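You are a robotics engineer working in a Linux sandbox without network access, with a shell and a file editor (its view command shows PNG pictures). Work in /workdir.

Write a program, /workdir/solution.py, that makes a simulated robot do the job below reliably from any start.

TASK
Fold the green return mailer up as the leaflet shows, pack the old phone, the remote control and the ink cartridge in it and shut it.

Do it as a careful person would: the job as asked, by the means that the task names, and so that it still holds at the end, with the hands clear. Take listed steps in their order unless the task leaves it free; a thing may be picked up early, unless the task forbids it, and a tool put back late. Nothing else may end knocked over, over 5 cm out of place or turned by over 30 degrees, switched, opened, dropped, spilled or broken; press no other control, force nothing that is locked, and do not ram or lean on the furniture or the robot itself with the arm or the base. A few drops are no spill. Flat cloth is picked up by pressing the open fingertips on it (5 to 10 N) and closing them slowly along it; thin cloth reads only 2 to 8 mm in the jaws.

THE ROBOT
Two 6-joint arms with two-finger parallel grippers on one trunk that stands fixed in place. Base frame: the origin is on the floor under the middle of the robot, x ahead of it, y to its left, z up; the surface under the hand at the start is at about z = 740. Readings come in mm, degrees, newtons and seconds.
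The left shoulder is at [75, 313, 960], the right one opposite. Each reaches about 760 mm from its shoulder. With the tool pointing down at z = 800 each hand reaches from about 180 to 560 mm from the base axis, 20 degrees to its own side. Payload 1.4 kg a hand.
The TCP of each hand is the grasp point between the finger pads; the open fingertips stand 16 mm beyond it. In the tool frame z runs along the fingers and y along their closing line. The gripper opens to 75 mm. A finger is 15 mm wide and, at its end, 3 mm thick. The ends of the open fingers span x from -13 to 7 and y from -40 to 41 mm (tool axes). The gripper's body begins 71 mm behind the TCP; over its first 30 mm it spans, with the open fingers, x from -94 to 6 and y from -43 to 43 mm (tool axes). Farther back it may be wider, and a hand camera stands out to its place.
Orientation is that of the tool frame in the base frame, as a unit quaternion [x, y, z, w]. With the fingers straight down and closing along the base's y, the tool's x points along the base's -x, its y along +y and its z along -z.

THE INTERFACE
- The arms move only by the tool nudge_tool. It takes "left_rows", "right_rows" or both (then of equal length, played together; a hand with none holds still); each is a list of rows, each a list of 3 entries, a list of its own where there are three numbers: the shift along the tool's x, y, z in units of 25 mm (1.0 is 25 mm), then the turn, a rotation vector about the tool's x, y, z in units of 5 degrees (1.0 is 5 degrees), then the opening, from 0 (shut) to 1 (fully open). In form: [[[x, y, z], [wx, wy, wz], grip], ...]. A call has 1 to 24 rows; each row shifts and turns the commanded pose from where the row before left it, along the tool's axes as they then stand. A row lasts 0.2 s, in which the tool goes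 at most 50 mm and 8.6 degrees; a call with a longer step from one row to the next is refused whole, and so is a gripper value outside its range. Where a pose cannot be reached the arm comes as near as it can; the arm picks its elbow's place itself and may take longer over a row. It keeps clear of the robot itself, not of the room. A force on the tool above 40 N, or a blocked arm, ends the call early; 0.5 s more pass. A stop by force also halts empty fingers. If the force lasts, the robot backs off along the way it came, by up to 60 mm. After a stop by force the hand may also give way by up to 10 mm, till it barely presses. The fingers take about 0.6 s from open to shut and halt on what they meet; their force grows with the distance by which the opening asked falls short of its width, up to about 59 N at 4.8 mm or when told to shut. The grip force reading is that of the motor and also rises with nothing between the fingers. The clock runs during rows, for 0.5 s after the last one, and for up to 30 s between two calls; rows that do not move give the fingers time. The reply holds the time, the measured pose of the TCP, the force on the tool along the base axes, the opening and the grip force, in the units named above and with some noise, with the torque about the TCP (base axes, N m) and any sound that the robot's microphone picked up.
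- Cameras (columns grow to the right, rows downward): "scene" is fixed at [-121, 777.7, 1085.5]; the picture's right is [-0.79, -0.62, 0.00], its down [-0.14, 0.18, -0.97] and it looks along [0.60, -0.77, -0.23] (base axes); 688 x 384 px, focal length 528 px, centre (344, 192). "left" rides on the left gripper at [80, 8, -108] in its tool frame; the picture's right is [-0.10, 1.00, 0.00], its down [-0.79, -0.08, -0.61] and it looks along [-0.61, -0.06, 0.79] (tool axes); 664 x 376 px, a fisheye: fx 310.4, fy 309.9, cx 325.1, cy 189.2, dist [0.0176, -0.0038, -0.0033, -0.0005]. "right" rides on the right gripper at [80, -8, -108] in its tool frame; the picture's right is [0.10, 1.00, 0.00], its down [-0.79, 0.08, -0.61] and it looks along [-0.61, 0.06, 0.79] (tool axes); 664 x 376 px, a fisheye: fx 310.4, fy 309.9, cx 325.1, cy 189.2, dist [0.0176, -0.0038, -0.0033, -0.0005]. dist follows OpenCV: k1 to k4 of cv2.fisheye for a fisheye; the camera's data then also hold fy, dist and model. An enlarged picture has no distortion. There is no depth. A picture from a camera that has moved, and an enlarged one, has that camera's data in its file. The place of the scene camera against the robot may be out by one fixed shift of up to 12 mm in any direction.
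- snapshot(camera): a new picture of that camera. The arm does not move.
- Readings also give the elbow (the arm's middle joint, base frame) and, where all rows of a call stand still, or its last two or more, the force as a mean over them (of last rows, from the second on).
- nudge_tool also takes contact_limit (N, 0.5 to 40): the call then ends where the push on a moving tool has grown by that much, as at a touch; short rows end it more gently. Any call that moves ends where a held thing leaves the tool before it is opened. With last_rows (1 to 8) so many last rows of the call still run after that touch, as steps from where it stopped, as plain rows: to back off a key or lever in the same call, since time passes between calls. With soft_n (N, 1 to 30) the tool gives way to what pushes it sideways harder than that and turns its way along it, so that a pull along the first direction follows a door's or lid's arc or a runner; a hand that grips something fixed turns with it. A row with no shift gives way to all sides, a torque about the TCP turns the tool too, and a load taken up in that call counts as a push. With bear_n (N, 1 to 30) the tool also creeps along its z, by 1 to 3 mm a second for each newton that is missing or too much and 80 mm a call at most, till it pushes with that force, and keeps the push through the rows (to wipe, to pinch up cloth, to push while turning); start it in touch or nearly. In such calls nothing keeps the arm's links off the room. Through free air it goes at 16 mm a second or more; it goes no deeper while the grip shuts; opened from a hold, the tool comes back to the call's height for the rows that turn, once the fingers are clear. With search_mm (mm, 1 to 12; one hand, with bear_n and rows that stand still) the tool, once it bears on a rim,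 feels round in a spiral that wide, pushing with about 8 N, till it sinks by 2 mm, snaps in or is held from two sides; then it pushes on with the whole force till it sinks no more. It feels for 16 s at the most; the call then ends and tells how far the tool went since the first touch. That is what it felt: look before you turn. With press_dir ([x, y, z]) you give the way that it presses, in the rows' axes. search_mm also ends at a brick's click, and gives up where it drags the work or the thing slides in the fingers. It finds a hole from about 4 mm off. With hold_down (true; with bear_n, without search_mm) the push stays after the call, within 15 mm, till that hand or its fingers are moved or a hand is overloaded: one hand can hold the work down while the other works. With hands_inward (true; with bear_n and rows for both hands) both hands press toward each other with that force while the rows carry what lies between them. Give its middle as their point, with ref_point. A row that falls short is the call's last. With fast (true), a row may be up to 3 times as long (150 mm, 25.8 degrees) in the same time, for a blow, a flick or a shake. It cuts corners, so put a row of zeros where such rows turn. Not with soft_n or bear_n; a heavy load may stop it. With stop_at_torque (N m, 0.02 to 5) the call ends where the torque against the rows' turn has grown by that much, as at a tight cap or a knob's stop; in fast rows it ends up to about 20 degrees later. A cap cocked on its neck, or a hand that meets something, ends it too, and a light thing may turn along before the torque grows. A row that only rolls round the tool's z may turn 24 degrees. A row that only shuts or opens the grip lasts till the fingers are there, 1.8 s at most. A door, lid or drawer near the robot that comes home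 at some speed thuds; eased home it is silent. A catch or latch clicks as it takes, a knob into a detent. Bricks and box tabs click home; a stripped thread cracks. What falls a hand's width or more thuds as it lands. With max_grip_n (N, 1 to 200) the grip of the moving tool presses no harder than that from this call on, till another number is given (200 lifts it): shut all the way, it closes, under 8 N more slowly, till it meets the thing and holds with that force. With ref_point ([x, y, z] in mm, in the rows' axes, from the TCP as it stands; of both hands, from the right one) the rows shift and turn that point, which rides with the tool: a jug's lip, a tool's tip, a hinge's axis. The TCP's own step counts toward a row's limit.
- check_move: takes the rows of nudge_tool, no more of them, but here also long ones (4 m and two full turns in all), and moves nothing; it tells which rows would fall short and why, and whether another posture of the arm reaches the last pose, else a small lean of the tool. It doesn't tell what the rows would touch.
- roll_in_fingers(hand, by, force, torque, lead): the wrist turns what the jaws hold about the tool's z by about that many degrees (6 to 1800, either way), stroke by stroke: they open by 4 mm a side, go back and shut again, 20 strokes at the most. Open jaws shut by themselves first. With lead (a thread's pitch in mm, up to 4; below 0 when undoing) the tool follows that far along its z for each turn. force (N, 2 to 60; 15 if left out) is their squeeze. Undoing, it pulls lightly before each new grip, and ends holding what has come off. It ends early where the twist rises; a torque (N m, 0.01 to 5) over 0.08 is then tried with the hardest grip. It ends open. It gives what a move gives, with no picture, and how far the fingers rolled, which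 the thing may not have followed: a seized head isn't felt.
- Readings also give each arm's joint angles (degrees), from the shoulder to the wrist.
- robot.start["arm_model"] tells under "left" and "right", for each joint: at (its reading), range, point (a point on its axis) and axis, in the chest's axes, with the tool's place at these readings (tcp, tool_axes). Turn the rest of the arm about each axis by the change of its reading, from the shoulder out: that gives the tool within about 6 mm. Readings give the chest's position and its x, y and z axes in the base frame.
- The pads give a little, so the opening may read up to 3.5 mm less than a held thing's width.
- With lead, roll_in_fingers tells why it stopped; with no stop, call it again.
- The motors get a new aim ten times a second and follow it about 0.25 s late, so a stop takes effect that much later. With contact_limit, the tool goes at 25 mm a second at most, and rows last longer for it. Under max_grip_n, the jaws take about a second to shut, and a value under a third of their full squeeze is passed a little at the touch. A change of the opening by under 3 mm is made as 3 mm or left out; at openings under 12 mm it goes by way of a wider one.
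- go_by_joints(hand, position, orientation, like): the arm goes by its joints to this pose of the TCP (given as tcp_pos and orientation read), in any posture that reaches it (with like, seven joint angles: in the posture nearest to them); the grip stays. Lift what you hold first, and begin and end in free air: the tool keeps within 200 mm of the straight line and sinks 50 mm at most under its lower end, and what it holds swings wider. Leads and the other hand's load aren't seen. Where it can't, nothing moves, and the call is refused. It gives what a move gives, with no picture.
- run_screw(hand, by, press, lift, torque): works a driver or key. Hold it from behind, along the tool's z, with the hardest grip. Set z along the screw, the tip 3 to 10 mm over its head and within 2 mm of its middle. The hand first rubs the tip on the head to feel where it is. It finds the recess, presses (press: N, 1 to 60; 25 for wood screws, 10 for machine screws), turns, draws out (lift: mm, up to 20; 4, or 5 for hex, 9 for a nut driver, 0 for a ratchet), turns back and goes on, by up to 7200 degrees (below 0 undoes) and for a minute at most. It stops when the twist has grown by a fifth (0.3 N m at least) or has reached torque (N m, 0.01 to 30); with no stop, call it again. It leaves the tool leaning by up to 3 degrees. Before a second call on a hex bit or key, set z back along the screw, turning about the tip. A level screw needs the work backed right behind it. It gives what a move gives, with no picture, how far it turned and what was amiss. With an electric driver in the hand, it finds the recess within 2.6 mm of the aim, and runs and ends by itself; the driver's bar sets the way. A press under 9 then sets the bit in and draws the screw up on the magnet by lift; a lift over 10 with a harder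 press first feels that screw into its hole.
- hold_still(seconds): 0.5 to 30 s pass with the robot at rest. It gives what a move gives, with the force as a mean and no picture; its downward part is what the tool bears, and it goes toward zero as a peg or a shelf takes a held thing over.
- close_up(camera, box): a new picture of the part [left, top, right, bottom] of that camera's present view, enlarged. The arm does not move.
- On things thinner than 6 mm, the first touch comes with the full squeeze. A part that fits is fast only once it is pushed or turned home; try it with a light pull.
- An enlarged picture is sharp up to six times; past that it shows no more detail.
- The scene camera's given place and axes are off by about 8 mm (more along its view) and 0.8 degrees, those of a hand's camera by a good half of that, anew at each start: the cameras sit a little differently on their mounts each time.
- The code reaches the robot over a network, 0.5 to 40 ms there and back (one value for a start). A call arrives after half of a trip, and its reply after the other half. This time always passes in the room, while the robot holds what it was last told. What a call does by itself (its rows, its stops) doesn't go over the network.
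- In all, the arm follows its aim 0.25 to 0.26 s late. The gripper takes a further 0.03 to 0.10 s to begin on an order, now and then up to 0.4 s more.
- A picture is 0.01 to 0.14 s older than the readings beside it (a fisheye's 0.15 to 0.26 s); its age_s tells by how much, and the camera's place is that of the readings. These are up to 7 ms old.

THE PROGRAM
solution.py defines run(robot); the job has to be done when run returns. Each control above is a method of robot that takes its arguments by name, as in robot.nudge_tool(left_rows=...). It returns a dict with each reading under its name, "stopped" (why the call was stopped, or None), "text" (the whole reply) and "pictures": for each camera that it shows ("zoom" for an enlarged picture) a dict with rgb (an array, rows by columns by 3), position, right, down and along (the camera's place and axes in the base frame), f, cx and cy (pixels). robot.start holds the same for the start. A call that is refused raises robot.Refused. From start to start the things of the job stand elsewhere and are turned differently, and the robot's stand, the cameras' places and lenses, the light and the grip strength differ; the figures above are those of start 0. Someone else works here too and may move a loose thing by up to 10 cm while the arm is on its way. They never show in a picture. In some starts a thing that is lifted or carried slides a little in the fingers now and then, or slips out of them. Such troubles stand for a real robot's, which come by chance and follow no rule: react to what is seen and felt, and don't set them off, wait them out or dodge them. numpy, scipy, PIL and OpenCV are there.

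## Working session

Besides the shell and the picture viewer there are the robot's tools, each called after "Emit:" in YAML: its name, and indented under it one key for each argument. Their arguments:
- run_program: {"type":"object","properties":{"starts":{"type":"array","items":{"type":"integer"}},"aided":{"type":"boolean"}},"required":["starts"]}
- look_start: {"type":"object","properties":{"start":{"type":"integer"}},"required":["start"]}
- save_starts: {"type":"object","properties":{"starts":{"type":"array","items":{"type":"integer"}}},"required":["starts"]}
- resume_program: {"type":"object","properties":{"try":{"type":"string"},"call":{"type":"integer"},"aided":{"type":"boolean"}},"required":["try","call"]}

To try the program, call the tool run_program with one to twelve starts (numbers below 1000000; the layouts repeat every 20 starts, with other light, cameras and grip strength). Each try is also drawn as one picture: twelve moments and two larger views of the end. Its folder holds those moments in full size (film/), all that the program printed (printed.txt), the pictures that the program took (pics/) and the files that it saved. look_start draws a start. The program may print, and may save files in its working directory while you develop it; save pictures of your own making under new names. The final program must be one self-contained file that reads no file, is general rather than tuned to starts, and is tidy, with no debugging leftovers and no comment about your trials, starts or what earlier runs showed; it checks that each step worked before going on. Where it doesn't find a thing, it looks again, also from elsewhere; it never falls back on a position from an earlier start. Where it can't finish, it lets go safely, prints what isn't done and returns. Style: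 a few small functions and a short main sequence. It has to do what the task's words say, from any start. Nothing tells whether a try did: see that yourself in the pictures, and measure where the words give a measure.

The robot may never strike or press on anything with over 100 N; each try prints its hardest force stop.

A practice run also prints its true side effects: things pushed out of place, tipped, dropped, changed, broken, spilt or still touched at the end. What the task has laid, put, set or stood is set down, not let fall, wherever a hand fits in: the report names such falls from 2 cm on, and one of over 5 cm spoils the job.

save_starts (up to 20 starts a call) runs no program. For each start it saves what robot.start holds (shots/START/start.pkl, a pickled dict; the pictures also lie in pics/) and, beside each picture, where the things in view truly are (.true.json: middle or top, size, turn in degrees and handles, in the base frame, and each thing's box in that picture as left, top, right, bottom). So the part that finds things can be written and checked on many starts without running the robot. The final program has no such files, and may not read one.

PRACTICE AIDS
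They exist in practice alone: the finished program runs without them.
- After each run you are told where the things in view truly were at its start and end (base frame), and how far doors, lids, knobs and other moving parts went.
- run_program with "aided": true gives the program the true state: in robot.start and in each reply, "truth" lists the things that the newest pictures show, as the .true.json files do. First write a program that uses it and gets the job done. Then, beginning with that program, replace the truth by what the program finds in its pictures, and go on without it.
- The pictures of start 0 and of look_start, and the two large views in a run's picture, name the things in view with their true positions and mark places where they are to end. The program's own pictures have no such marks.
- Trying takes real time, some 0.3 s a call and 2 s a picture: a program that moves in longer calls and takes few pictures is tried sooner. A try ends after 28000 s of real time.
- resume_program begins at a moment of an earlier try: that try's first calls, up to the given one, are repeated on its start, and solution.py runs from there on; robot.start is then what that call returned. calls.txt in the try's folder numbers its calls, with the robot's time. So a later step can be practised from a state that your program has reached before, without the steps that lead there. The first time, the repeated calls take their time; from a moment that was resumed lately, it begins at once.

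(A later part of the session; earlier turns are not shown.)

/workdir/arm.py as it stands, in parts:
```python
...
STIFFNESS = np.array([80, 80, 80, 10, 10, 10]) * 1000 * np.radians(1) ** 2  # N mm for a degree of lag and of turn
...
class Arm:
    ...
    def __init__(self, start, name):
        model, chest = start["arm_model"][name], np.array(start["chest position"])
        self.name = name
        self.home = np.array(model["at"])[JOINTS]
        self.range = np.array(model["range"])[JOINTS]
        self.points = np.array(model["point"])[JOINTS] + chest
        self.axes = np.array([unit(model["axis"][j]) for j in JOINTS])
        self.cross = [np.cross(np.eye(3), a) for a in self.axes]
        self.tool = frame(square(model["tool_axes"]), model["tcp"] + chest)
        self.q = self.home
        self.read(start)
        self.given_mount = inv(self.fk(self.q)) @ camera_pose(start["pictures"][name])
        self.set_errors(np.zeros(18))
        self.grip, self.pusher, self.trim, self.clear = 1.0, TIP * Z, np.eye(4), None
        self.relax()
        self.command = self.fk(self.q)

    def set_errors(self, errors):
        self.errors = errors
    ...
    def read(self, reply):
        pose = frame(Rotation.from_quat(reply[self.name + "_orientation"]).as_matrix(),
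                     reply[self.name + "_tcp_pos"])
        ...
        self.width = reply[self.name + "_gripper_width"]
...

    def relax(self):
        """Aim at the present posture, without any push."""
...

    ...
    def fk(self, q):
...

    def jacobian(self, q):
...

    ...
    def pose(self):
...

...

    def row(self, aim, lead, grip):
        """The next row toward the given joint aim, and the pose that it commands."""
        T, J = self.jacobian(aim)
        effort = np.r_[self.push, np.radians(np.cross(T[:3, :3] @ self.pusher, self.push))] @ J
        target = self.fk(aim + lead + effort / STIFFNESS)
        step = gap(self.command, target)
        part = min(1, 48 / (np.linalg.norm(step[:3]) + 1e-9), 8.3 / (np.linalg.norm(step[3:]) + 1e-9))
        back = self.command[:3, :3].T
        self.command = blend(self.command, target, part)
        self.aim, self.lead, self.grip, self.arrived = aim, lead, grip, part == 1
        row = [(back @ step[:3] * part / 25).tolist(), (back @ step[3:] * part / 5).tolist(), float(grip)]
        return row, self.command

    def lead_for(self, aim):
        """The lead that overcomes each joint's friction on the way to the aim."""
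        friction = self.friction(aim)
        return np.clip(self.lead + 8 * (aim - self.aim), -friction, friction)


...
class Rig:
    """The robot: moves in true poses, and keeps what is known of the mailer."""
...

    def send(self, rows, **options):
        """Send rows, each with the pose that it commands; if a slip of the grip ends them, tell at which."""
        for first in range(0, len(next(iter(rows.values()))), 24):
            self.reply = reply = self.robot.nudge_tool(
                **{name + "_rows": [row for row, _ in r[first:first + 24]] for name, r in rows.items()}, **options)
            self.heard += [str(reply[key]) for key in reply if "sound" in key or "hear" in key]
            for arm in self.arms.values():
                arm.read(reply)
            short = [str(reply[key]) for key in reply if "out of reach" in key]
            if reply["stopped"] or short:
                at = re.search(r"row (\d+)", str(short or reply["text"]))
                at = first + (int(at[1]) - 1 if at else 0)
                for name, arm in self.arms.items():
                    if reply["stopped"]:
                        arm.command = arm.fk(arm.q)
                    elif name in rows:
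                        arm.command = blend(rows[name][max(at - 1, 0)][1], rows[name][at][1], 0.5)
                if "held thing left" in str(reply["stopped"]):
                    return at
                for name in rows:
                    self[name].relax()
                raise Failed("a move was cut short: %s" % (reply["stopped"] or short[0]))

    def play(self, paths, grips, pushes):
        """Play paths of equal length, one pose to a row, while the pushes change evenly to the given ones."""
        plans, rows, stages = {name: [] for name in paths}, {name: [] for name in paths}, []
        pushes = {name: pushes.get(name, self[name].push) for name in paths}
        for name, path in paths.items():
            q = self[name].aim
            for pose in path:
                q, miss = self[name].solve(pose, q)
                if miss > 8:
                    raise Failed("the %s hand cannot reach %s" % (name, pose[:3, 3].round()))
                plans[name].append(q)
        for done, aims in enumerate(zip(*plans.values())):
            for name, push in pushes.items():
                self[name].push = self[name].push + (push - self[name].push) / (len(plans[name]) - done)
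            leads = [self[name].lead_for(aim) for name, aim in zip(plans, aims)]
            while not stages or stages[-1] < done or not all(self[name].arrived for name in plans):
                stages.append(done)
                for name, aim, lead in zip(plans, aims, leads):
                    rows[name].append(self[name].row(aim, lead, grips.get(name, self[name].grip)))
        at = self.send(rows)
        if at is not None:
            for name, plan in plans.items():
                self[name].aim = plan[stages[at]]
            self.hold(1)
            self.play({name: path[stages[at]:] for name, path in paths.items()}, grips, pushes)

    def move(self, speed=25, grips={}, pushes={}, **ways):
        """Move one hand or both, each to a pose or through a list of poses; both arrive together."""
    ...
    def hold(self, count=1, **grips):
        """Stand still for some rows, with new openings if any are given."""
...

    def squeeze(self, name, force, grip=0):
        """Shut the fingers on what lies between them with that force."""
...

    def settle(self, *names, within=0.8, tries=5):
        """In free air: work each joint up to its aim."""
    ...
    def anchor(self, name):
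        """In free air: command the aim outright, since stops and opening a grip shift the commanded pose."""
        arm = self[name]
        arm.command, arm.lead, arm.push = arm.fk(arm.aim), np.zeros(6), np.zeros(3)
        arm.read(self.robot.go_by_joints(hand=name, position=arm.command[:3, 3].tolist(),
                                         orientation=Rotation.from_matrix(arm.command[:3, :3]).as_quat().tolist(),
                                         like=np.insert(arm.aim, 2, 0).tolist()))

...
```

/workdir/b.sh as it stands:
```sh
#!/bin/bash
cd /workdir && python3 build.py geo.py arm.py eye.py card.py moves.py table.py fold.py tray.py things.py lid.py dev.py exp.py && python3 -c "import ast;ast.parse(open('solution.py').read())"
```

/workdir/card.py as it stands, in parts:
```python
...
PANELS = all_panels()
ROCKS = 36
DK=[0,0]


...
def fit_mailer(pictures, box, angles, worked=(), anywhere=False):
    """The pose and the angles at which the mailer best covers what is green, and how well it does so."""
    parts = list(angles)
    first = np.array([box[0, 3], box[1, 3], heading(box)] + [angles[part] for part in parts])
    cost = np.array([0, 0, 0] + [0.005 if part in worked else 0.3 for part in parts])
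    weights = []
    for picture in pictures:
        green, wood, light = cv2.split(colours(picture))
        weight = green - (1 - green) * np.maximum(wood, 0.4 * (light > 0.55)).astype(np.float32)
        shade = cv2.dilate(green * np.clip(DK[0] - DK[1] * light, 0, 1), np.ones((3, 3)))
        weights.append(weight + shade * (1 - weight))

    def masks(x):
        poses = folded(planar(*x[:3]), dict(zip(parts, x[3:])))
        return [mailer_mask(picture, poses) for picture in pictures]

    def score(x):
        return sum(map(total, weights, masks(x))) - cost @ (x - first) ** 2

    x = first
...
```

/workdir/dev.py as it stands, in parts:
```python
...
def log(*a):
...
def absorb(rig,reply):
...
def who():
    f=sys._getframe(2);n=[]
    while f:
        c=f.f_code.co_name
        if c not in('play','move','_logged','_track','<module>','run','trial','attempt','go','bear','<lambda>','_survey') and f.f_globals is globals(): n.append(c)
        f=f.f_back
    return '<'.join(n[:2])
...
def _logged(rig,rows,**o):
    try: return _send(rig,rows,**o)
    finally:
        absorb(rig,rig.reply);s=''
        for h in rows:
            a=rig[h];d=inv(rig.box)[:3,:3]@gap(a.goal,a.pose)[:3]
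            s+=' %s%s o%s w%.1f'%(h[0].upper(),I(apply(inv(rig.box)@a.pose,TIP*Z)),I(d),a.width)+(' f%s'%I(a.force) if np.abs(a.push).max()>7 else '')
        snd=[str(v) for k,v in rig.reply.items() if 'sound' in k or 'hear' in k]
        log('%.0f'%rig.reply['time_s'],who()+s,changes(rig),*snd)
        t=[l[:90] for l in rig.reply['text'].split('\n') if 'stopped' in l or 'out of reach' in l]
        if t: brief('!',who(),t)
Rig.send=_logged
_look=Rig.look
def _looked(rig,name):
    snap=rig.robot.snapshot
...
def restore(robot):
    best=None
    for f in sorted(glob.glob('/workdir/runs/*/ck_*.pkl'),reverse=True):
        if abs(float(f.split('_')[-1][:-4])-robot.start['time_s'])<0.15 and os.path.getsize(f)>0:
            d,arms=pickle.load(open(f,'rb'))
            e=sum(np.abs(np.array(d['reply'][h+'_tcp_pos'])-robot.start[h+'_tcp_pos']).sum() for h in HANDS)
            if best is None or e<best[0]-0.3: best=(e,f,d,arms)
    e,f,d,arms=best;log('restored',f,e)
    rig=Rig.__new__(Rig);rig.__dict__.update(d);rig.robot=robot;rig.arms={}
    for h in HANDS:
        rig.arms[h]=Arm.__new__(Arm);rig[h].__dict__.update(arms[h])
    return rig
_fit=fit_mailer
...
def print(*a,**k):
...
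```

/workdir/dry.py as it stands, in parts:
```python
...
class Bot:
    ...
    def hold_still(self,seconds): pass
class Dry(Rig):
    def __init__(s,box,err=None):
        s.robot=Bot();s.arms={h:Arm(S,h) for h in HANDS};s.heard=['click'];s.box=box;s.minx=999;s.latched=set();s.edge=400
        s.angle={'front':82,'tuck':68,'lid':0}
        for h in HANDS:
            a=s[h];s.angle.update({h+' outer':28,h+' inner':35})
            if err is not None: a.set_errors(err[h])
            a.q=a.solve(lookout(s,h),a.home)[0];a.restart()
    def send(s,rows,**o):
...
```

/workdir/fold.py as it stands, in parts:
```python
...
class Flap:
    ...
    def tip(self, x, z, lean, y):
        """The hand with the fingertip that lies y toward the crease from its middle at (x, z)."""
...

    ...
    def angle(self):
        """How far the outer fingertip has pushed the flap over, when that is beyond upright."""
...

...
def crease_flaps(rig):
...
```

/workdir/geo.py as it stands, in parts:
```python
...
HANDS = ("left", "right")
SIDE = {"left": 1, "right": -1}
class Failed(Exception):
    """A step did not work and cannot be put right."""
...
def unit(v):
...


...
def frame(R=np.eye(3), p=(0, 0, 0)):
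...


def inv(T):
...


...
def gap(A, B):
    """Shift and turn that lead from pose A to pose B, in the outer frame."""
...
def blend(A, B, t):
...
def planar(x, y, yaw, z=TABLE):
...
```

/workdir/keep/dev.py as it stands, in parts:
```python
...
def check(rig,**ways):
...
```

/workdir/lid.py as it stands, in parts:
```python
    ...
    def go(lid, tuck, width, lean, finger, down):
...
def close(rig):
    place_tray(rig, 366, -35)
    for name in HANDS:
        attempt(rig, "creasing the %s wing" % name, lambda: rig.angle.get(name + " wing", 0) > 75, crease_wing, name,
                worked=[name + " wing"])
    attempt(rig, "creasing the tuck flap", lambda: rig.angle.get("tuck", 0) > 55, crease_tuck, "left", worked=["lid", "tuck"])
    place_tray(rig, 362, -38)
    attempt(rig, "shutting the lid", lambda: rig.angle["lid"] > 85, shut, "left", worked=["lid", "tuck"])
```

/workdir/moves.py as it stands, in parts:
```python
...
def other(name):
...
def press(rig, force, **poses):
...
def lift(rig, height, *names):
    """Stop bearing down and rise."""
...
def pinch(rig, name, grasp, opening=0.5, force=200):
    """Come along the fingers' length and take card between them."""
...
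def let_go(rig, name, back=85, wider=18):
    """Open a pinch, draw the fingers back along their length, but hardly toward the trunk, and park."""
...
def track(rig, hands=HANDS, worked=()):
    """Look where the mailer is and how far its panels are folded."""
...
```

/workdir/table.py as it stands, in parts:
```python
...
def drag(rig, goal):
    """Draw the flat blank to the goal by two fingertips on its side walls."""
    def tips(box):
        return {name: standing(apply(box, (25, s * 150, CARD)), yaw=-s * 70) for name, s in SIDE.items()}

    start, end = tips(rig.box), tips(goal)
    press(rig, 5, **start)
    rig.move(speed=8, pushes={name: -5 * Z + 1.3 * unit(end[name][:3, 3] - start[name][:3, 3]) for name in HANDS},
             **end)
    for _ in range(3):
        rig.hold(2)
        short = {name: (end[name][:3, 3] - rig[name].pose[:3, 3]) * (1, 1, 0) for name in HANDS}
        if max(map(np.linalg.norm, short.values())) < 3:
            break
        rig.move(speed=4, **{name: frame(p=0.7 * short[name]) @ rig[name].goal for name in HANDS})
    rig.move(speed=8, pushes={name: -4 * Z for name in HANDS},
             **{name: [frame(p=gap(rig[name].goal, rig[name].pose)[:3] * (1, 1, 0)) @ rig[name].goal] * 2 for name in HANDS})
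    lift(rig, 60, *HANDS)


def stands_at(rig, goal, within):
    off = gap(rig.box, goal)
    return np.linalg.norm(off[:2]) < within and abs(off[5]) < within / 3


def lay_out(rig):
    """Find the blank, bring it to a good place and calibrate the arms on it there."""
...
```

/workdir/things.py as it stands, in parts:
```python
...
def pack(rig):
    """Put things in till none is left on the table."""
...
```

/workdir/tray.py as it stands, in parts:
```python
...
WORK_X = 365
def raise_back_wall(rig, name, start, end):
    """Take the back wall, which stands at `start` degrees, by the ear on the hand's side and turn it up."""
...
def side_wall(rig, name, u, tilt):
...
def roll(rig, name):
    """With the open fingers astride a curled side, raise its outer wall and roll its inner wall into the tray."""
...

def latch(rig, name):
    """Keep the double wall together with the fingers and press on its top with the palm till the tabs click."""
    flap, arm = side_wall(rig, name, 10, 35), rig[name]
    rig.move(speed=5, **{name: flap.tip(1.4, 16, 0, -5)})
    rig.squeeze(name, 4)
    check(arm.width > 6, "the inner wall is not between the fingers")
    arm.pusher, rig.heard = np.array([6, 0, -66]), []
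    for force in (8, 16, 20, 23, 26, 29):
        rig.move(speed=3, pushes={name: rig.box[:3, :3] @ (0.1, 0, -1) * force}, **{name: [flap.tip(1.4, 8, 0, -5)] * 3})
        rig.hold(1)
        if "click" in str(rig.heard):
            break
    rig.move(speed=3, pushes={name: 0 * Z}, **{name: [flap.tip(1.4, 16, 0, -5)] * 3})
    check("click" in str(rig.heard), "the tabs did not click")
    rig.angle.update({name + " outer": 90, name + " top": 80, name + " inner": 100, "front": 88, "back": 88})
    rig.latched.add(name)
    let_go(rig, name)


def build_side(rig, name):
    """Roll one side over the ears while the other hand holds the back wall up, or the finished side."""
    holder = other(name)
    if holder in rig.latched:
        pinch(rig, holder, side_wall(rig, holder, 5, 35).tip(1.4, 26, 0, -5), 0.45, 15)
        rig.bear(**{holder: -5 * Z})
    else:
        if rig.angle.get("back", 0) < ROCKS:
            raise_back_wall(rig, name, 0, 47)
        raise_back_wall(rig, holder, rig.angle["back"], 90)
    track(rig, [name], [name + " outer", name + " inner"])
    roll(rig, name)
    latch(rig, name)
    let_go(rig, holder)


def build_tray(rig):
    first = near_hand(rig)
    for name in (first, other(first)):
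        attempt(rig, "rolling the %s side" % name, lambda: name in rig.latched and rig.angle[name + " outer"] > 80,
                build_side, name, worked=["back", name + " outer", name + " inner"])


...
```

```bash
cd /workdir && cp /tmp/card0.py card.py && python3 - <<'E'
s=open('card.py').read()
s=s.replace("ROCKS = 36\n","ROCKS = 36\nSTOPS = {\"outer\": 91, \"back\": 92, \"lid\": 93}\n")
s=s.replace('''    weights = []
    for picture in pictures:
        green, wood''','''    stops = np.array([STOPS.get(part.split()[-1], 125) for part in parts])
    weights = []
    for picture in pictures:
        green, wood''')
s=s.replace("        return sum(map(total, weights, masks(x))) - cost @ (x - first) ** 2\n","        return sum(map(total, weights, masks(x))) - cost @ (x - first) ** 2 - 100 * np.maximum(x[3:] - stops, 0).sum()\n")
open('card.py','w').write(s)

s=open('arm.py').read()
old=s[s.index("    def row(self"):s.index("    def lead_for(")]
new='''    def order(self, aim, lead, grip):
        """The next pose to command on the way to the given joint aim, with the opening."""
        T, J = self.jacobian(aim)
        effort = np.r_[self.push, np.radians(np.cross(T[:3, :3] @ self.pusher, self.push))] @ J
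        target = self.fk(aim + lead + effort / STIFFNESS)
        step = gap(self.command, target)
        part = min(1, 44 / (np.linalg.norm(step[:3]) + 1e-9), 8.3 / (np.linalg.norm(step[3:]) + 1e-9))
        self.command = blend(self.command, target, part)
        self.aim, self.lead, self.grip, self.arrived = aim, lead, grip, part == 1
        return self.command.copy(), float(grip)

    def rows(self, orders):
        """Orders as rows of the robot's tools."""
        steps = [gap(np.eye(4), inv(a) @ b) for a, (b, _) in zip([self.sent] + [pose for pose, _ in orders], orders)]
        return [[(d[:3] / 25).tolist(), (d[3:] / 5).tolist(), grip] for d, (_, grip) in zip(steps, orders)]

'''
s=s.replace(old,new)
s=s.replace("        self.command = self.fk(self.q)\n\n    def set_errors","        self.command = self.sent = self.fk(self.q)\n\n    def set_errors")
old=s[s.index("    def send(self"):s.index("    def play(")]
new='''    def rehearse(self, orders):
        """Rows for the orders, shifted a little where they come too near the trunk, and what still falls short."""
        for _ in range(7):
            rows = {name + "_rows": self[name].rows(poses) for name, poses in orders.items()}
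            if not any(np.abs(row[:2]).max() > 0.001 for hand in rows.values() for row in hand):
                return rows, None
            short = re.findall(r"(left|right) hand would fall short: row ([\\d, ]+) \\((.*)", self.robot.check_move(**rows)["text"])
            for name, numbers, why in short:
                for number in re.findall(r"\\d+", numbers):
                    orders[name][int(number) - 1][0][0, 3] += 3
            if not any("robot's body" in why for _, _, why in short):
                break
        return rows, short

    def send(self, orders, **options):
        """Carry out orders; if a change in the grip ends them early, tell at which."""
        for first in range(0, len(next(iter(orders.values()))), 24):
            part = {name: poses[first:first + 24] for name, poses in orders.items()}
            rows, trouble = self.rehearse(part)
            if not trouble:
                self.reply = self.robot.nudge_tool(**rows, **options)
                self.heard += [str(self.reply[key]) for key in self.reply if "sound" in key or "hear" in key]
                trouble = self.reply["stopped"]
                for name, arm in self.arms.items():
                    arm.read(self.reply)
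                    arm.sent = arm.fk(arm.q) if trouble else part[name][-1][0] if name in part else arm.sent
            if trouble:
                for arm in self.arms.values():
                    arm.command = arm.sent
                if "held thing left" in trouble:
                    return first + int(re.search(r"row (\\d+)", self.reply["text"])[1]) - 1
                for name in orders:
                    self[name].relax()
                raise Failed("a move was cut short: %s" % (trouble,))

'''
s=s.replace(old,new)
s=s.replace(".row(",".order(")
s=s.replace("        arm.command, arm.lead, arm.push = arm.fk(arm.aim), np.zeros(6), np.zeros(3)\n","        arm.command = arm.sent = arm.fk(arm.aim)\n        arm.lead, arm.push = np.zeros(6), np.zeros(3)\n")
open('arm.py','w').write(s)

s=open('table.py').read()
old=s[s.index("    start, end = tips(rig.box), tips(goal)"):s.index("def stands_at")]
new='''    press(rig, 5, **tips(rig.box))
    end = {name: goal @ inv(rig.box) @ rig[name].pose for name in HANDS}
    way = {name: unit(end[name][:3, 3] - rig[name].pose[:3, 3]) for name in HANDS}
    rig.move(speed=8, pushes={name: -5 * Z + 2 * way[name] for name in HANDS},
             **{name: frame(p=3 * way[name]) @ end[name] for name in HANDS})
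    rig.settle(*HANDS, within=2.5, tries=4)
    for name in HANDS:
        rig[name].relax()
    rig.hold(2)
    lift(rig, 60, *HANDS)
    rig.box = goal


'''
s=s.replace(old,new)
open('table.py','w').write(s)

s=open('tray.py').read()
old=s[s.index("def latch("):s.index("def build_tray(")]
new='''def latch(rig, name):
    """Press on the wall's top with the palm while the fingers bring the tabs over their slots, till they click."""
    flap, arm = side_wall(rig, name, 10, 35), rig[name]

    def bear(force, z=8):
        flap.go(3, [flap.tip(1.4, z, 0, -5)] * 3, force * np.array([-0.1, -0.1 * SIDE[name], -1]))
        rig.hold(2)
        return "click" in str(rig.heard)

    rig.move(speed=5, **{name: flap.tip(1.4, 16, 0, -5)})
    arm.pusher, rig.heard = np.array([6, 0, -66]), []
    for force in (14, 17, 20, 20):
        bear(force / 2)
        bear(force)
        rig.squeeze(name, 7)
        check(arm.width > 6, "the inner wall is not between the fingers")
        if any(map(bear, (force, 21, 24, 27))):
            break
        rig.hold(4, **{name: 13 / 75})
        if bear(27):
            break
    bear(25)
    rig.robot.hold_still(seconds=8)
    check(bear(0, 16), "the tabs did not click")
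    rig.angle.update({name + " outer": 90, name + " top": 87, name + " inner": 93, "front": 88, "back": 89})
    rig.latched.add(name)
    let_go(rig, name)


def build_side(rig, name):
    """Roll one side over the ears while the other hand holds the back wall up, or the finished side."""
    holder = other(name)
    if holder in rig.latched:
        pinch(rig, holder, side_wall(rig, holder, 5, 35).tip(1.4, 26, 0, -5), 0.45, 15)
        if rig.box[0, 3] < WORK_X - 5:
            rig.box = planar(WORK_X + 5, rig.box[1, 3], 0)
            rig.move(speed=6, **{holder: side_wall(rig, holder, 5, 35).tip(1.4, 26, 0, -5)})
        rig.bear(**{holder: -5 * Z})
    else:
        if rig.angle.get("back", 0) < ROCKS:
            raise_back_wall(rig, name, 0, 47)
        raise_back_wall(rig, holder, rig.angle["back"], 90)
    track(rig, [name], [name + " outer", name + " inner"])
    roll(rig, name)
    latch(rig, name)
    let_go(rig, holder)


'''
s=s.replace(old,new)
open('tray.py','w').write(s)

s=open('dev.py').read()
s=s.replace("        absorb(rig,rig.reply);s=''\n","        if 'reply' not in rig.__dict__: return\n        absorb(rig,rig.reply);s=''\n")
s=s.replace("if 'stopped' in l or 'out of reach' in l]","if ('stopped' in l and 'held thing' not in l) or 'out of reach' in l]")
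s=s.replace("rig[h].__dict__.update(arms[h])\n","rig[h].__dict__.update(arms[h]);rig[h].sent=rig[h].__dict__.get('sent',rig[h].command)\n")
s=s.replace("_look=Rig.look\n",'''_reh=Rig.rehearse
def _rehearsed(rig,orders):
    before={h:[p[0,3] for p,_ in o] for h,o in orders.items()};r=_reh(rig,orders)
    d=max(p[0,3]-x for h,o in orders.items() for (p,_),x in zip(o,before[h]))
    if d>0: log('%.0f'%rig.reply['time_s'] if 'reply' in rig.__dict__ else 0,'shy',d)
    return r
Rig.rehearse=_rehearsed
_look=Rig.look
''')
s=s.replace("'_survey') and","'_survey','send','hold') and")
open('dev.py','w').write(s)
s=open('lid.py').read()
s=s.replace('0) > 75, crease_wing','0) > 62, crease_wing')
open('lid.py','w').write(s)
E
sed -i 's/restart()/relax()/' dry.py
cat > exp.py <<'E'
def trial(rig):
    if not rig.angle: lay_out(rig)
    if len(rig.latched)<2:
        crease_flaps(rig);build_tray(rig)
    if 'left wing' not in rig.angle: pack(rig)
    close(rig)
E
grep -n "would fall short" -r runs/074*/log.txt | head -2 | cut -c1-300; sed -n '/def play/,/def move/p' arm.py | tail -12; python3 - <<'E'
from moves import *
for s in (1,-1):
    H=planar(0,s*98.2,s*90,0);print(H[:3,:3]@np.array([-0.1,-0.1*s,-1]))
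E
```

```text
2:## left hand would fall short: row 14, 15, 16, 17, 18, 19, 20, 21 (row 14: the arm would meet the robot's body; short by 4.0 mm and 0.0 degrees; no clear posture reaches the last pose from here)
            while not stages or stages[-1] < done or not all(self[name].arrived for name in plans):
                stages.append(done)
                for name, aim, lead in zip(plans, aims, leads):
                    rows[name].append(self[name].order(aim, lead, grips.get(name, self[name].grip)))
        at = self.send(rows)
        if at is not None:
            for name, plan in plans.items():
                self[name].aim = plan[stages[at]]
            self.hold(1)
            self.play({name: path[stages[at]:] for name, path in paths.items()}, grips, pushes)

    def move(self, speed=25, grips={}, pushes={}, **ways):
[ 0.1 -0.1 -1. ]
[ 0.1  0.1 -1. ]
```

```bash
cd /workdir && python3 - <<'E'
s=open('arm.py').read()
s=s.replace('''                trouble = self.reply["stopped"]
''','''                trouble = self.reply["stopped"] or [self.reply[key] for key in self.reply if "out of reach" in key]
''')
open('arm.py','w').write(s)
E
./b.sh
```

```text
(no output)
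```

Emit:
run_program:
  starts: [52,56,53,51]
  aided: true

```text
start 52: the program ran to its end; ended at 898 s after 992 calls; force stops 3, the hardest at 46 N; side effects: none; picture: runs/075_start52/film.png
truly, at the start (base frame, mm): green return mailer middle [249.0, 7.0, 741.0], turned -91.0 degrees; old phone middle [491.0, -282.0, 748.0], turned 36.0 degrees; green return mailer inside top [253.0, 7.0, 743.0], turned -91.0 degrees; remote control middle [571.0, 182.0, 748.0], turned -111.0 degrees; ink cartridge middle [495.0, 278.0, 748.0], turned 58.0 degrees; green return mailer right back ear middle [338.0, -114.0, 741.0], turned to 0.0 degrees (shut 90.0, open 0.0); green return mailer right outer wall middle [246.0, -128.0, 741.0], turned to -0.0 degrees (shut 90.0, open 0.0); green return mailer right wall top middle [245.0, -167.0, 741.0], turned to 0.0 degrees (shut 90.0, open 0.0); green return mailer back wall middle [342.0, 6.0, 741.0], turned to -0.0 degrees (shut 90.0, open 0.0); green return mailer right lid wing middle [430.0, -110.0, 741.0], turned to 0.0 degrees (shut 90.0, open 0.0); green return mailer left inner wall middle [252.0, 221.0, 741.0], turned to 0.0 degrees (shut 90.0, open 0.0); green return mailer right inner wall middle [245.0, -207.0, 741.0], turned to 0.0 degrees (shut 90.0, open 0.0); green return mailer left wall top middle [252.0, 182.0, 741.0], turned to 0.0 degrees (shut 90.0, open 0.0); green return mailer left back ear middle [342.0, 126.0, 741.0], turned to 0.0 degrees (shut 90.0, open 0.0); green return mailer left outer wall middle [251.0, 142.0, 741.0], turned to -0.0 degrees (shut 90.0, open 0.0); green return mailer lid middle [433.0, 4.0, 741.0], turned to -0.0 degrees (shut 90.0,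 open 0.0)
truly, at the end (base frame, mm): green return mailer middle [370.0, -86.0, 781.0], turned -32.0 degrees; old phone middle [491.0, -282.0, 748.0], turned 36.0 degrees; green return mailer inside top [372.0, -83.0, 779.0], turned -32.0 degrees; remote control middle [571.0, 182.0, 748.0], turned -111.0 degrees; ink cartridge middle [495.0, 278.0, 748.0], turned 58.0 degrees; green return mailer left inner wall middle [232.0, 53.0, 826.0], turned to 31.7 degrees (shut 90.0, open 0.0); green return mailer left wall top middle [239.0, 22.0, 803.0], turned to 1.0 degrees (shut 90.0, open 0.0); green return mailer left lid wing middle [362.0, 117.0, 742.0], turned to -0.2 degrees (shut 90.0, open 0.0); green return mailer left back ear middle [324.0, 32.0, 766.0], turned to 75.7 degrees (shut 90.0, open 0.0); green return mailer left front ear middle [289.0, -35.0, 835.0], turned to 88.1 degrees (shut 90.0, open 0.0); green return mailer left outer wall middle [264.0, -7.0, 792.0], turned to 24.2 degrees (shut 90.0, open 0.0); green return mailer front wall middle [359.0, -103.0, 850.0], turned to 79.9 degrees (shut 90.0, open 0.0); green return mailer right front ear middle [451.0, -138.0, 835.0], turned to 86.2 degrees (shut 90.0, open 0.0); green return mailer lid middle [459.0, 57.0, 742.0], turned to -0.2 degrees (shut 90.0, open 0.0); green return mailer tuck flap middle [506.0, 131.0, 742.0], turned to -0.2 degrees (shut 90.0, open 0.0); green return mailer right outer wall middle [485.0, -138.0, 799.0], turned to 42.2 degrees (shut 90.0, open 0.0)
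truly, parts that move: green return mailer right back ear turns from 90 (shut) to 0 (open) degrees: 0 at the start, -0.1 to 155.1 on the way, 88.4 at the end; green return mailer right outer wall turns from 90 (shut) to 0 (open) degrees: -0 at the start, -0.1 to 90.4 on the way, 42.2 at the end; green return mailer right wall top turns from 90 (shut) to 0 (open) degrees: 0 at the start, -0.5 to 69.6 on the way, 3.7 at the end; green return mailer back wall turns from 90 (shut) to 0 (open) degrees: -0 at the start, -0.1 to 91.1 on the way, 44.3 at the end; green return mailer right lid wing turns from 90 (shut) to 0 (open) degrees: 0 at the start, -1.4 to 1 on the way, 1 at the end; green return mailer left inner wall turns from 90 (shut) to 0 (open) degrees: 0 at the start, -0.1 to 66.4 on the way, 31.7 at the end; green return mailer right inner wall turns from 90 (shut) to 0 (open) degrees: 0 at the start, 0 to 135.2 on the way, 60.3 at the end; green return mailer left wall top turns from 90 (shut) to 0 (open) degrees: 0 at the start, -1.2 to 13.7 on the way, 1 at the end

start 56: the program ran to its end; ended at 866 s after 970 calls; force stops 3, the hardest at 48 N; side effects: none; picture: runs/075_start56/film.png
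truly, at the start (base frame, mm): green return mailer middle [374.0, -157.0, 741.0], turned -74.0 degrees; old phone middle [514.0, -398.0, 748.0], turned 128.0 degrees; green return mailer inside top [378.0, -155.0, 743.0], turned -74.0 degrees; remote control middle [582.0, 76.0, 748.0], turned 66.0 degrees; ink cartridge middle [478.0, 102.0, 748.0], turned -3.0 degrees; green return mailer front wall middle [285.0, -181.0, 741.0], turned to -0.0 degrees (shut 90.0, open 0.0); green return mailer right front ear middle [318.0, -297.0, 741.0], turned to -0.0 degrees (shut 90.0, open 0.0); green return mailer right outer wall middle [411.0, -287.0, 741.0], turned to -0.0 degrees (shut 90.0, open 0.0); green return mailer right wall top middle [421.0, -325.0, 741.0], turned to 0.0 degrees (shut 90.0, open 0.0); green return mailer back wall middle [464.0, -132.0, 741.0], turned to -0.0 degrees (shut 90.0, open 0.0); green return mailer left front ear middle [254.0, -65.0, 741.0], turned to -0.0 degrees (shut 90.0, open 0.0); green return mailer right back ear middle [495.0, -248.0, 741.0], turned to 0.0 degrees (shut 90.0, open 0.0); green return mailer right inner wall middle [432.0, -363.0, 741.0], turned to 0.0 degrees (shut 90.0, open 0.0); green return mailer left outer wall middle [338.0, -27.0, 741.0], turned to -0.0 degrees (shut 90.0, open 0.0); bottle cap middle [578.0, 497.0, 734.0], turned -4.0 degrees; green return mailer left back ear middle [430.0, -16.0, 741.0], turned to 0.0 degrees (shut 90.0, open 0.0)
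truly, at the end (base frame, mm): green return mailer middle [311.0, -4.0, 741.0], turned -99.0 degrees; old phone middle [514.0, -398.0, 748.0], turned 128.0 degrees; green return mailer inside top [315.0, -5.0, 743.0], turned -99.0 degrees; remote control middle [585.0, 82.0, 748.0], turned 60.0 degrees; ink cartridge middle [469.0, 117.0, 748.0], turned -7.0 degrees; green return mailer left inner wall middle [339.0, 182.0, 812.0], turned to 22.4 degrees (shut 90.0, open 0.0); green return mailer left wall top middle [335.0, 158.0, 781.0], turned to 0.7 degrees (shut 90.0, open 0.0); green return mailer left front ear middle [287.0, 97.0, 781.0], turned to 86.9 degrees (shut 90.0, open 0.0); green return mailer left outer wall middle [330.0, 124.0, 760.0], turned to 30.9 degrees (shut 90.0, open 0.0); green return mailer right inner wall middle [285.0, -171.0, 796.0], turned to 72.9 degrees (shut 90.0, open 0.0); green return mailer left back ear middle [389.0, 80.0, 784.0], turned to 90.1 degrees (shut 90.0, open 0.0); green return mailer left lid wing middle [475.0, 86.0, 829.0], turned to 1.2 degrees (shut 90.0, open 0.0); green return mailer right wall top middle [285.0, -175.0, 760.0], turned to 14.3 degrees (shut 90.0, open 0.0); green return mailer right lid wing middle [441.0, -139.0, 829.0], turned to 0.7 degrees (shut 90.0, open 0.0); green return mailer front wall middle [248.0, 5.0, 777.0], turned to 79.0 degrees (shut 90.0, open 0.0); green return mailer right back ear middle [361.0, -108.0, 784.0], turned to 89.2 degrees (shut 90.0, open 0.0)
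truly, parts that move: green return mailer front wall turns from 90 (shut) to 0 (open) degrees: -0 at the start, -0 to 138.4 on the way, 79 at the end; green return mailer right front ear turns from 90 (shut) to 0 (open) degrees: -0 at the start, -6.8 to 149.8 on the way, 89.2 at the end; green return mailer right outer wall turns from 90 (shut) to 0 (open) degrees: -0 at the start, -0.7 to 94.2 on the way, 13 at the end; green return mailer right wall top turns from 90 (shut) to 0 (open) degrees: 0 at the start, -0.6 to 77.9 on the way, 14.3 at the end; green return mailer back wall turns from 90 (shut) to 0 (open) degrees: -0 at the start, -0.1 to 91.2 on the way, 43.2 at the end; green return mailer left front ear turns from 90 (shut) to 0 (open) degrees: -0 at the start, -6.8 to 150.5 on the way, 86.9 at the end; green return mailer right back ear turns from 90 (shut) to 0 (open) degrees: 0 at the start, 0 to 155 on the way, 89.2 at the end; green return mailer right inner wall turns from 90 (shut) to 0 (open) degrees: 0 at the start, 0 to 135 on the way, 72.9 at the end

start 53: the program ran to its end; ended at 1367 s after 1475 calls; force stops 0; side effects: none; picture: runs/075_start53/film.png
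truly, at the start (base frame, mm): green return mailer middle [357.0, -55.0, 741.0], turned -72.0 degrees; old phone middle [597.0, -285.0, 748.0], turned -162.0 degrees; green return mailer inside top [361.0, -54.0, 743.0], turned -72.0 degrees; remote control middle [613.0, 179.0, 748.0], turned 102.0 degrees; ink cartridge middle [744.0, 264.0, 748.0], turned 149.0 degrees; green return mailer front wall middle [269.0, -85.0, 741.0], turned to -0.0 degrees (shut 90.0, open 0.0); green return mailer right front ear middle [308.0, -198.0, 741.0], turned to -0.0 degrees (shut 90.0, open 0.0); green return mailer left inner wall middle [290.0, 148.0, 741.0], turned to 0.0 degrees (shut 90.0, open 0.0); green return mailer right outer wall middle [400.0, -183.0, 741.0], turned to -0.0 degrees (shut 90.0, open 0.0); green return mailer left wall top middle [302.0, 111.0, 741.0], turned to 0.0 degrees (shut 90.0, open 0.0); green return mailer left outer wall middle [315.0, 73.0, 741.0], turned to -0.0 degrees (shut 90.0, open 0.0); green return mailer right wall top middle [412.0, -221.0, 741.0], turned to 0.0 degrees (shut 90.0, open 0.0); green return mailer back wall middle [446.0, -26.0, 741.0], turned to -0.0 degrees (shut 90.0, open 0.0); green return mailer left back ear middle [406.0, 88.0, 741.0], turned to 0.0 degrees (shut 90.0, open 0.0); green return mailer left front ear middle [232.0, 30.0, 741.0], turned to -0.0 degrees (shut 90.0, open 0.0); green return mailer right back ear middle [482.0, -140.0, 741.0], turned to 0.0 degrees (shut 90.0, open 0.0)
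truly, at the end (base frame, mm): green return mailer left wall top middle [344.0, 63.0, 815.0], turned to 79.2 degrees (shut 90.0, open 0.0); green return mailer right wall top middle [362.0, -127.0, 815.0], turned to 87.4 degrees (shut 90.0, open 0.0); green return mailer left outer wall middle [344.0, 66.0, 778.0], turned to 89.7 degrees (shut 90.0, open 0.0); green return mailer left inner wall middle [345.0, 59.0, 780.0], turned to 100.2 degrees (shut 90.0, open 0.0); green return mailer right outer wall middle [363.0, -130.0, 778.0], turned to 89.6 degrees (shut 90.0, open 0.0); green return mailer right inner wall middle [362.0, -123.0, 779.0], turned to 92.1 degrees (shut 90.0, open 0.0); green return mailer lid middle [354.0, -32.0, 812.0], turned to 91.4 degrees (shut 90.0, open 0.0); green return mailer front wall middle [297.0, -37.0, 778.0], turned to 89.3 degrees (shut 90.0, open 0.0)
truly, parts that move: green return mailer front wall turns from 90 (shut) to 0 (open) degrees: -0 at the start, -0 to 137.1 on the way, 89.3 at the end; green return mailer right front ear turns from 90 (shut) to 0 (open) degrees: -0 at the start, -4.5 to 150.3 on the way, 89.5 at the end; green return mailer left inner wall turns from 90 (shut) to 0 (open) degrees: 0 at the start, 0 to 138.8 on the way, 100.2 at the end; green return mailer right outer wall turns from 90 (shut) to 0 (open) degrees: -0 at the start, -0.2 to 90.3 on the way, 89.6 at the end; green return mailer left wall top turns from 90 (shut) to 0 (open) degrees: 0 at the start, -0.5 to 81.4 on the way, 79.2 at the end; green return mailer left outer wall turns from 90 (shut) to 0 (open) degrees: -0 at the start, -0.2 to 90.4 on the way, 89.7 at the end; green return mailer right wall top turns from 90 (shut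) to 0 (open) degrees: 0 at the start, -0.6 to 90.6 on the way, 87.4 at the end; green return mailer back wall turns from 90 (shut) to 0 (open) degrees: -0 at the start, -0.1 to 91.1 on the way, 91 at the end

start 51: the program ran to its end; ended at 1525 s after 1656 calls; force stops 0; side effects: none; picture: runs/075_start51/film.png
truly, at the start (base frame, mm): green return mailer middle [383.0, -56.0, 741.0], turned -125.0 degrees; old phone middle [651.0, -279.0, 748.0], turned -20.0 degrees; green return mailer inside top [386.0, -58.0, 743.0], turned -125.0 degrees; remote control middle [487.0, 238.0, 748.0], turned -98.0 degrees; ink cartridge middle [611.0, 208.0, 748.0], turned -76.0 degrees; green return mailer right outer wall middle [305.0, -166.0, 741.0], turned to -0.0 degrees (shut 90.0, open 0.0); green return mailer right wall top middle [282.0, -198.0, 741.0], turned to 0.0 degrees (shut 90.0, open 0.0); green return mailer right front ear middle [238.0, -101.0, 741.0], turned to -0.0 degrees (shut 90.0, open 0.0); green return mailer right inner wall middle [259.0, -230.0, 741.0], turned to 0.0 degrees (shut 90.0, open 0.0); green return mailer right back ear middle [388.0, -207.0, 741.0], turned to 0.0 degrees (shut 90.0, open 0.0); green return mailer front wall middle [307.0, -2.0, 741.0], turned to -0.0 degrees (shut 90.0, open 0.0); green return mailer back wall middle [459.0, -110.0, 741.0], turned to -0.0 degrees (shut 90.0, open 0.0); green return mailer right lid wing middle [467.0, -255.0, 741.0], turned to 0.0 degrees (shut 90.0, open 0.0); green return mailer lid middle [533.0, -163.0, 741.0], turned to -0.0 degrees (shut 90.0, open 0.0); green return mailer left front ear middle [378.0, 95.0, 741.0], turned to -0.0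 degrees (shut 90.0, open 0.0); green return mailer left outer wall middle [461.0, 54.0, 741.0], turned to -0.0 degrees (shut 90.0, open 0.0)
truly, at the end (base frame, mm): green return mailer right wall top middle [341.0, -253.0, 815.0], turned to 87.1 degrees (shut 90.0, open 0.0); green return mailer right lid wing middle [343.0, -246.0, 785.0], turned to 89.2 degrees (shut 90.0, open 0.0); green return mailer right outer wall middle [341.0, -257.0, 778.0], turned to 89.6 degrees (shut 90.0, open 0.0); green return mailer right inner wall middle [341.0, -250.0, 779.0], turned to 92.3 degrees (shut 90.0, open 0.0); green return mailer lid middle [339.0, -158.0, 812.0], turned to 91.3 degrees (shut 90.0, open 0.0); green return mailer front wall middle [282.0, -159.0, 778.0], turned to 89.3 degrees (shut 90.0, open 0.0); green return mailer back wall middle [395.0, -157.0, 778.0], turned to 91.0 degrees (shut 90.0, open 0.0); green return mailer left wall top middle [337.0, -63.0, 815.0], turned to 85.3 degrees (shut 90.0, open 0.0); green return mailer left inner wall middle [337.0, -67.0, 779.0], turned to 94.1 degrees (shut 90.0, open 0.0); green return mailer left outer wall middle [337.0, -60.0, 778.0], turned to 89.6 degrees (shut 90.0, open 0.0)
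truly, parts that move: green return mailer right outer wall turns from 90 (shut) to 0 (open) degrees: -0 at the start, -0.1 to 90.4 on the way, 89.6 at the end; green return mailer right wall top turns from 90 (shut) to 0 (open) degrees: 0 at the start, -2 to 90.2 on the way, 87.1 at the end; green return mailer right front ear turns from 90 (shut) to 0 (open) degrees: -0 at the start, -12.9 to 150.7 on the way, 89.5 at the end; green return mailer right inner wall turns from 90 (shut) to 0 (open) degrees: 0 at the start, -0.1 to 137.4 on the way, 92.3 at the end; green return mailer right back ear turns from 90 (shut) to 0 (open) degrees: 0 at the start, -0.1 to 153.1 on the way, 89.5 at the end; green return mailer front wall turns from 90 (shut) to 0 (open) degrees: -0 at the start, -0 to 141.4 on the way, 89.3 at the end; green return mailer back wall turns from 90 (shut) to 0 (open) degrees: -0 at the start, -0.2 to 91.2 on the way, 91 at the end; green return mailer right lid wing turns from 90 (shut) to 0 (open) degrees: 0 at the start, -0.7 to 150.1 on the way, 89.2 at the end
```

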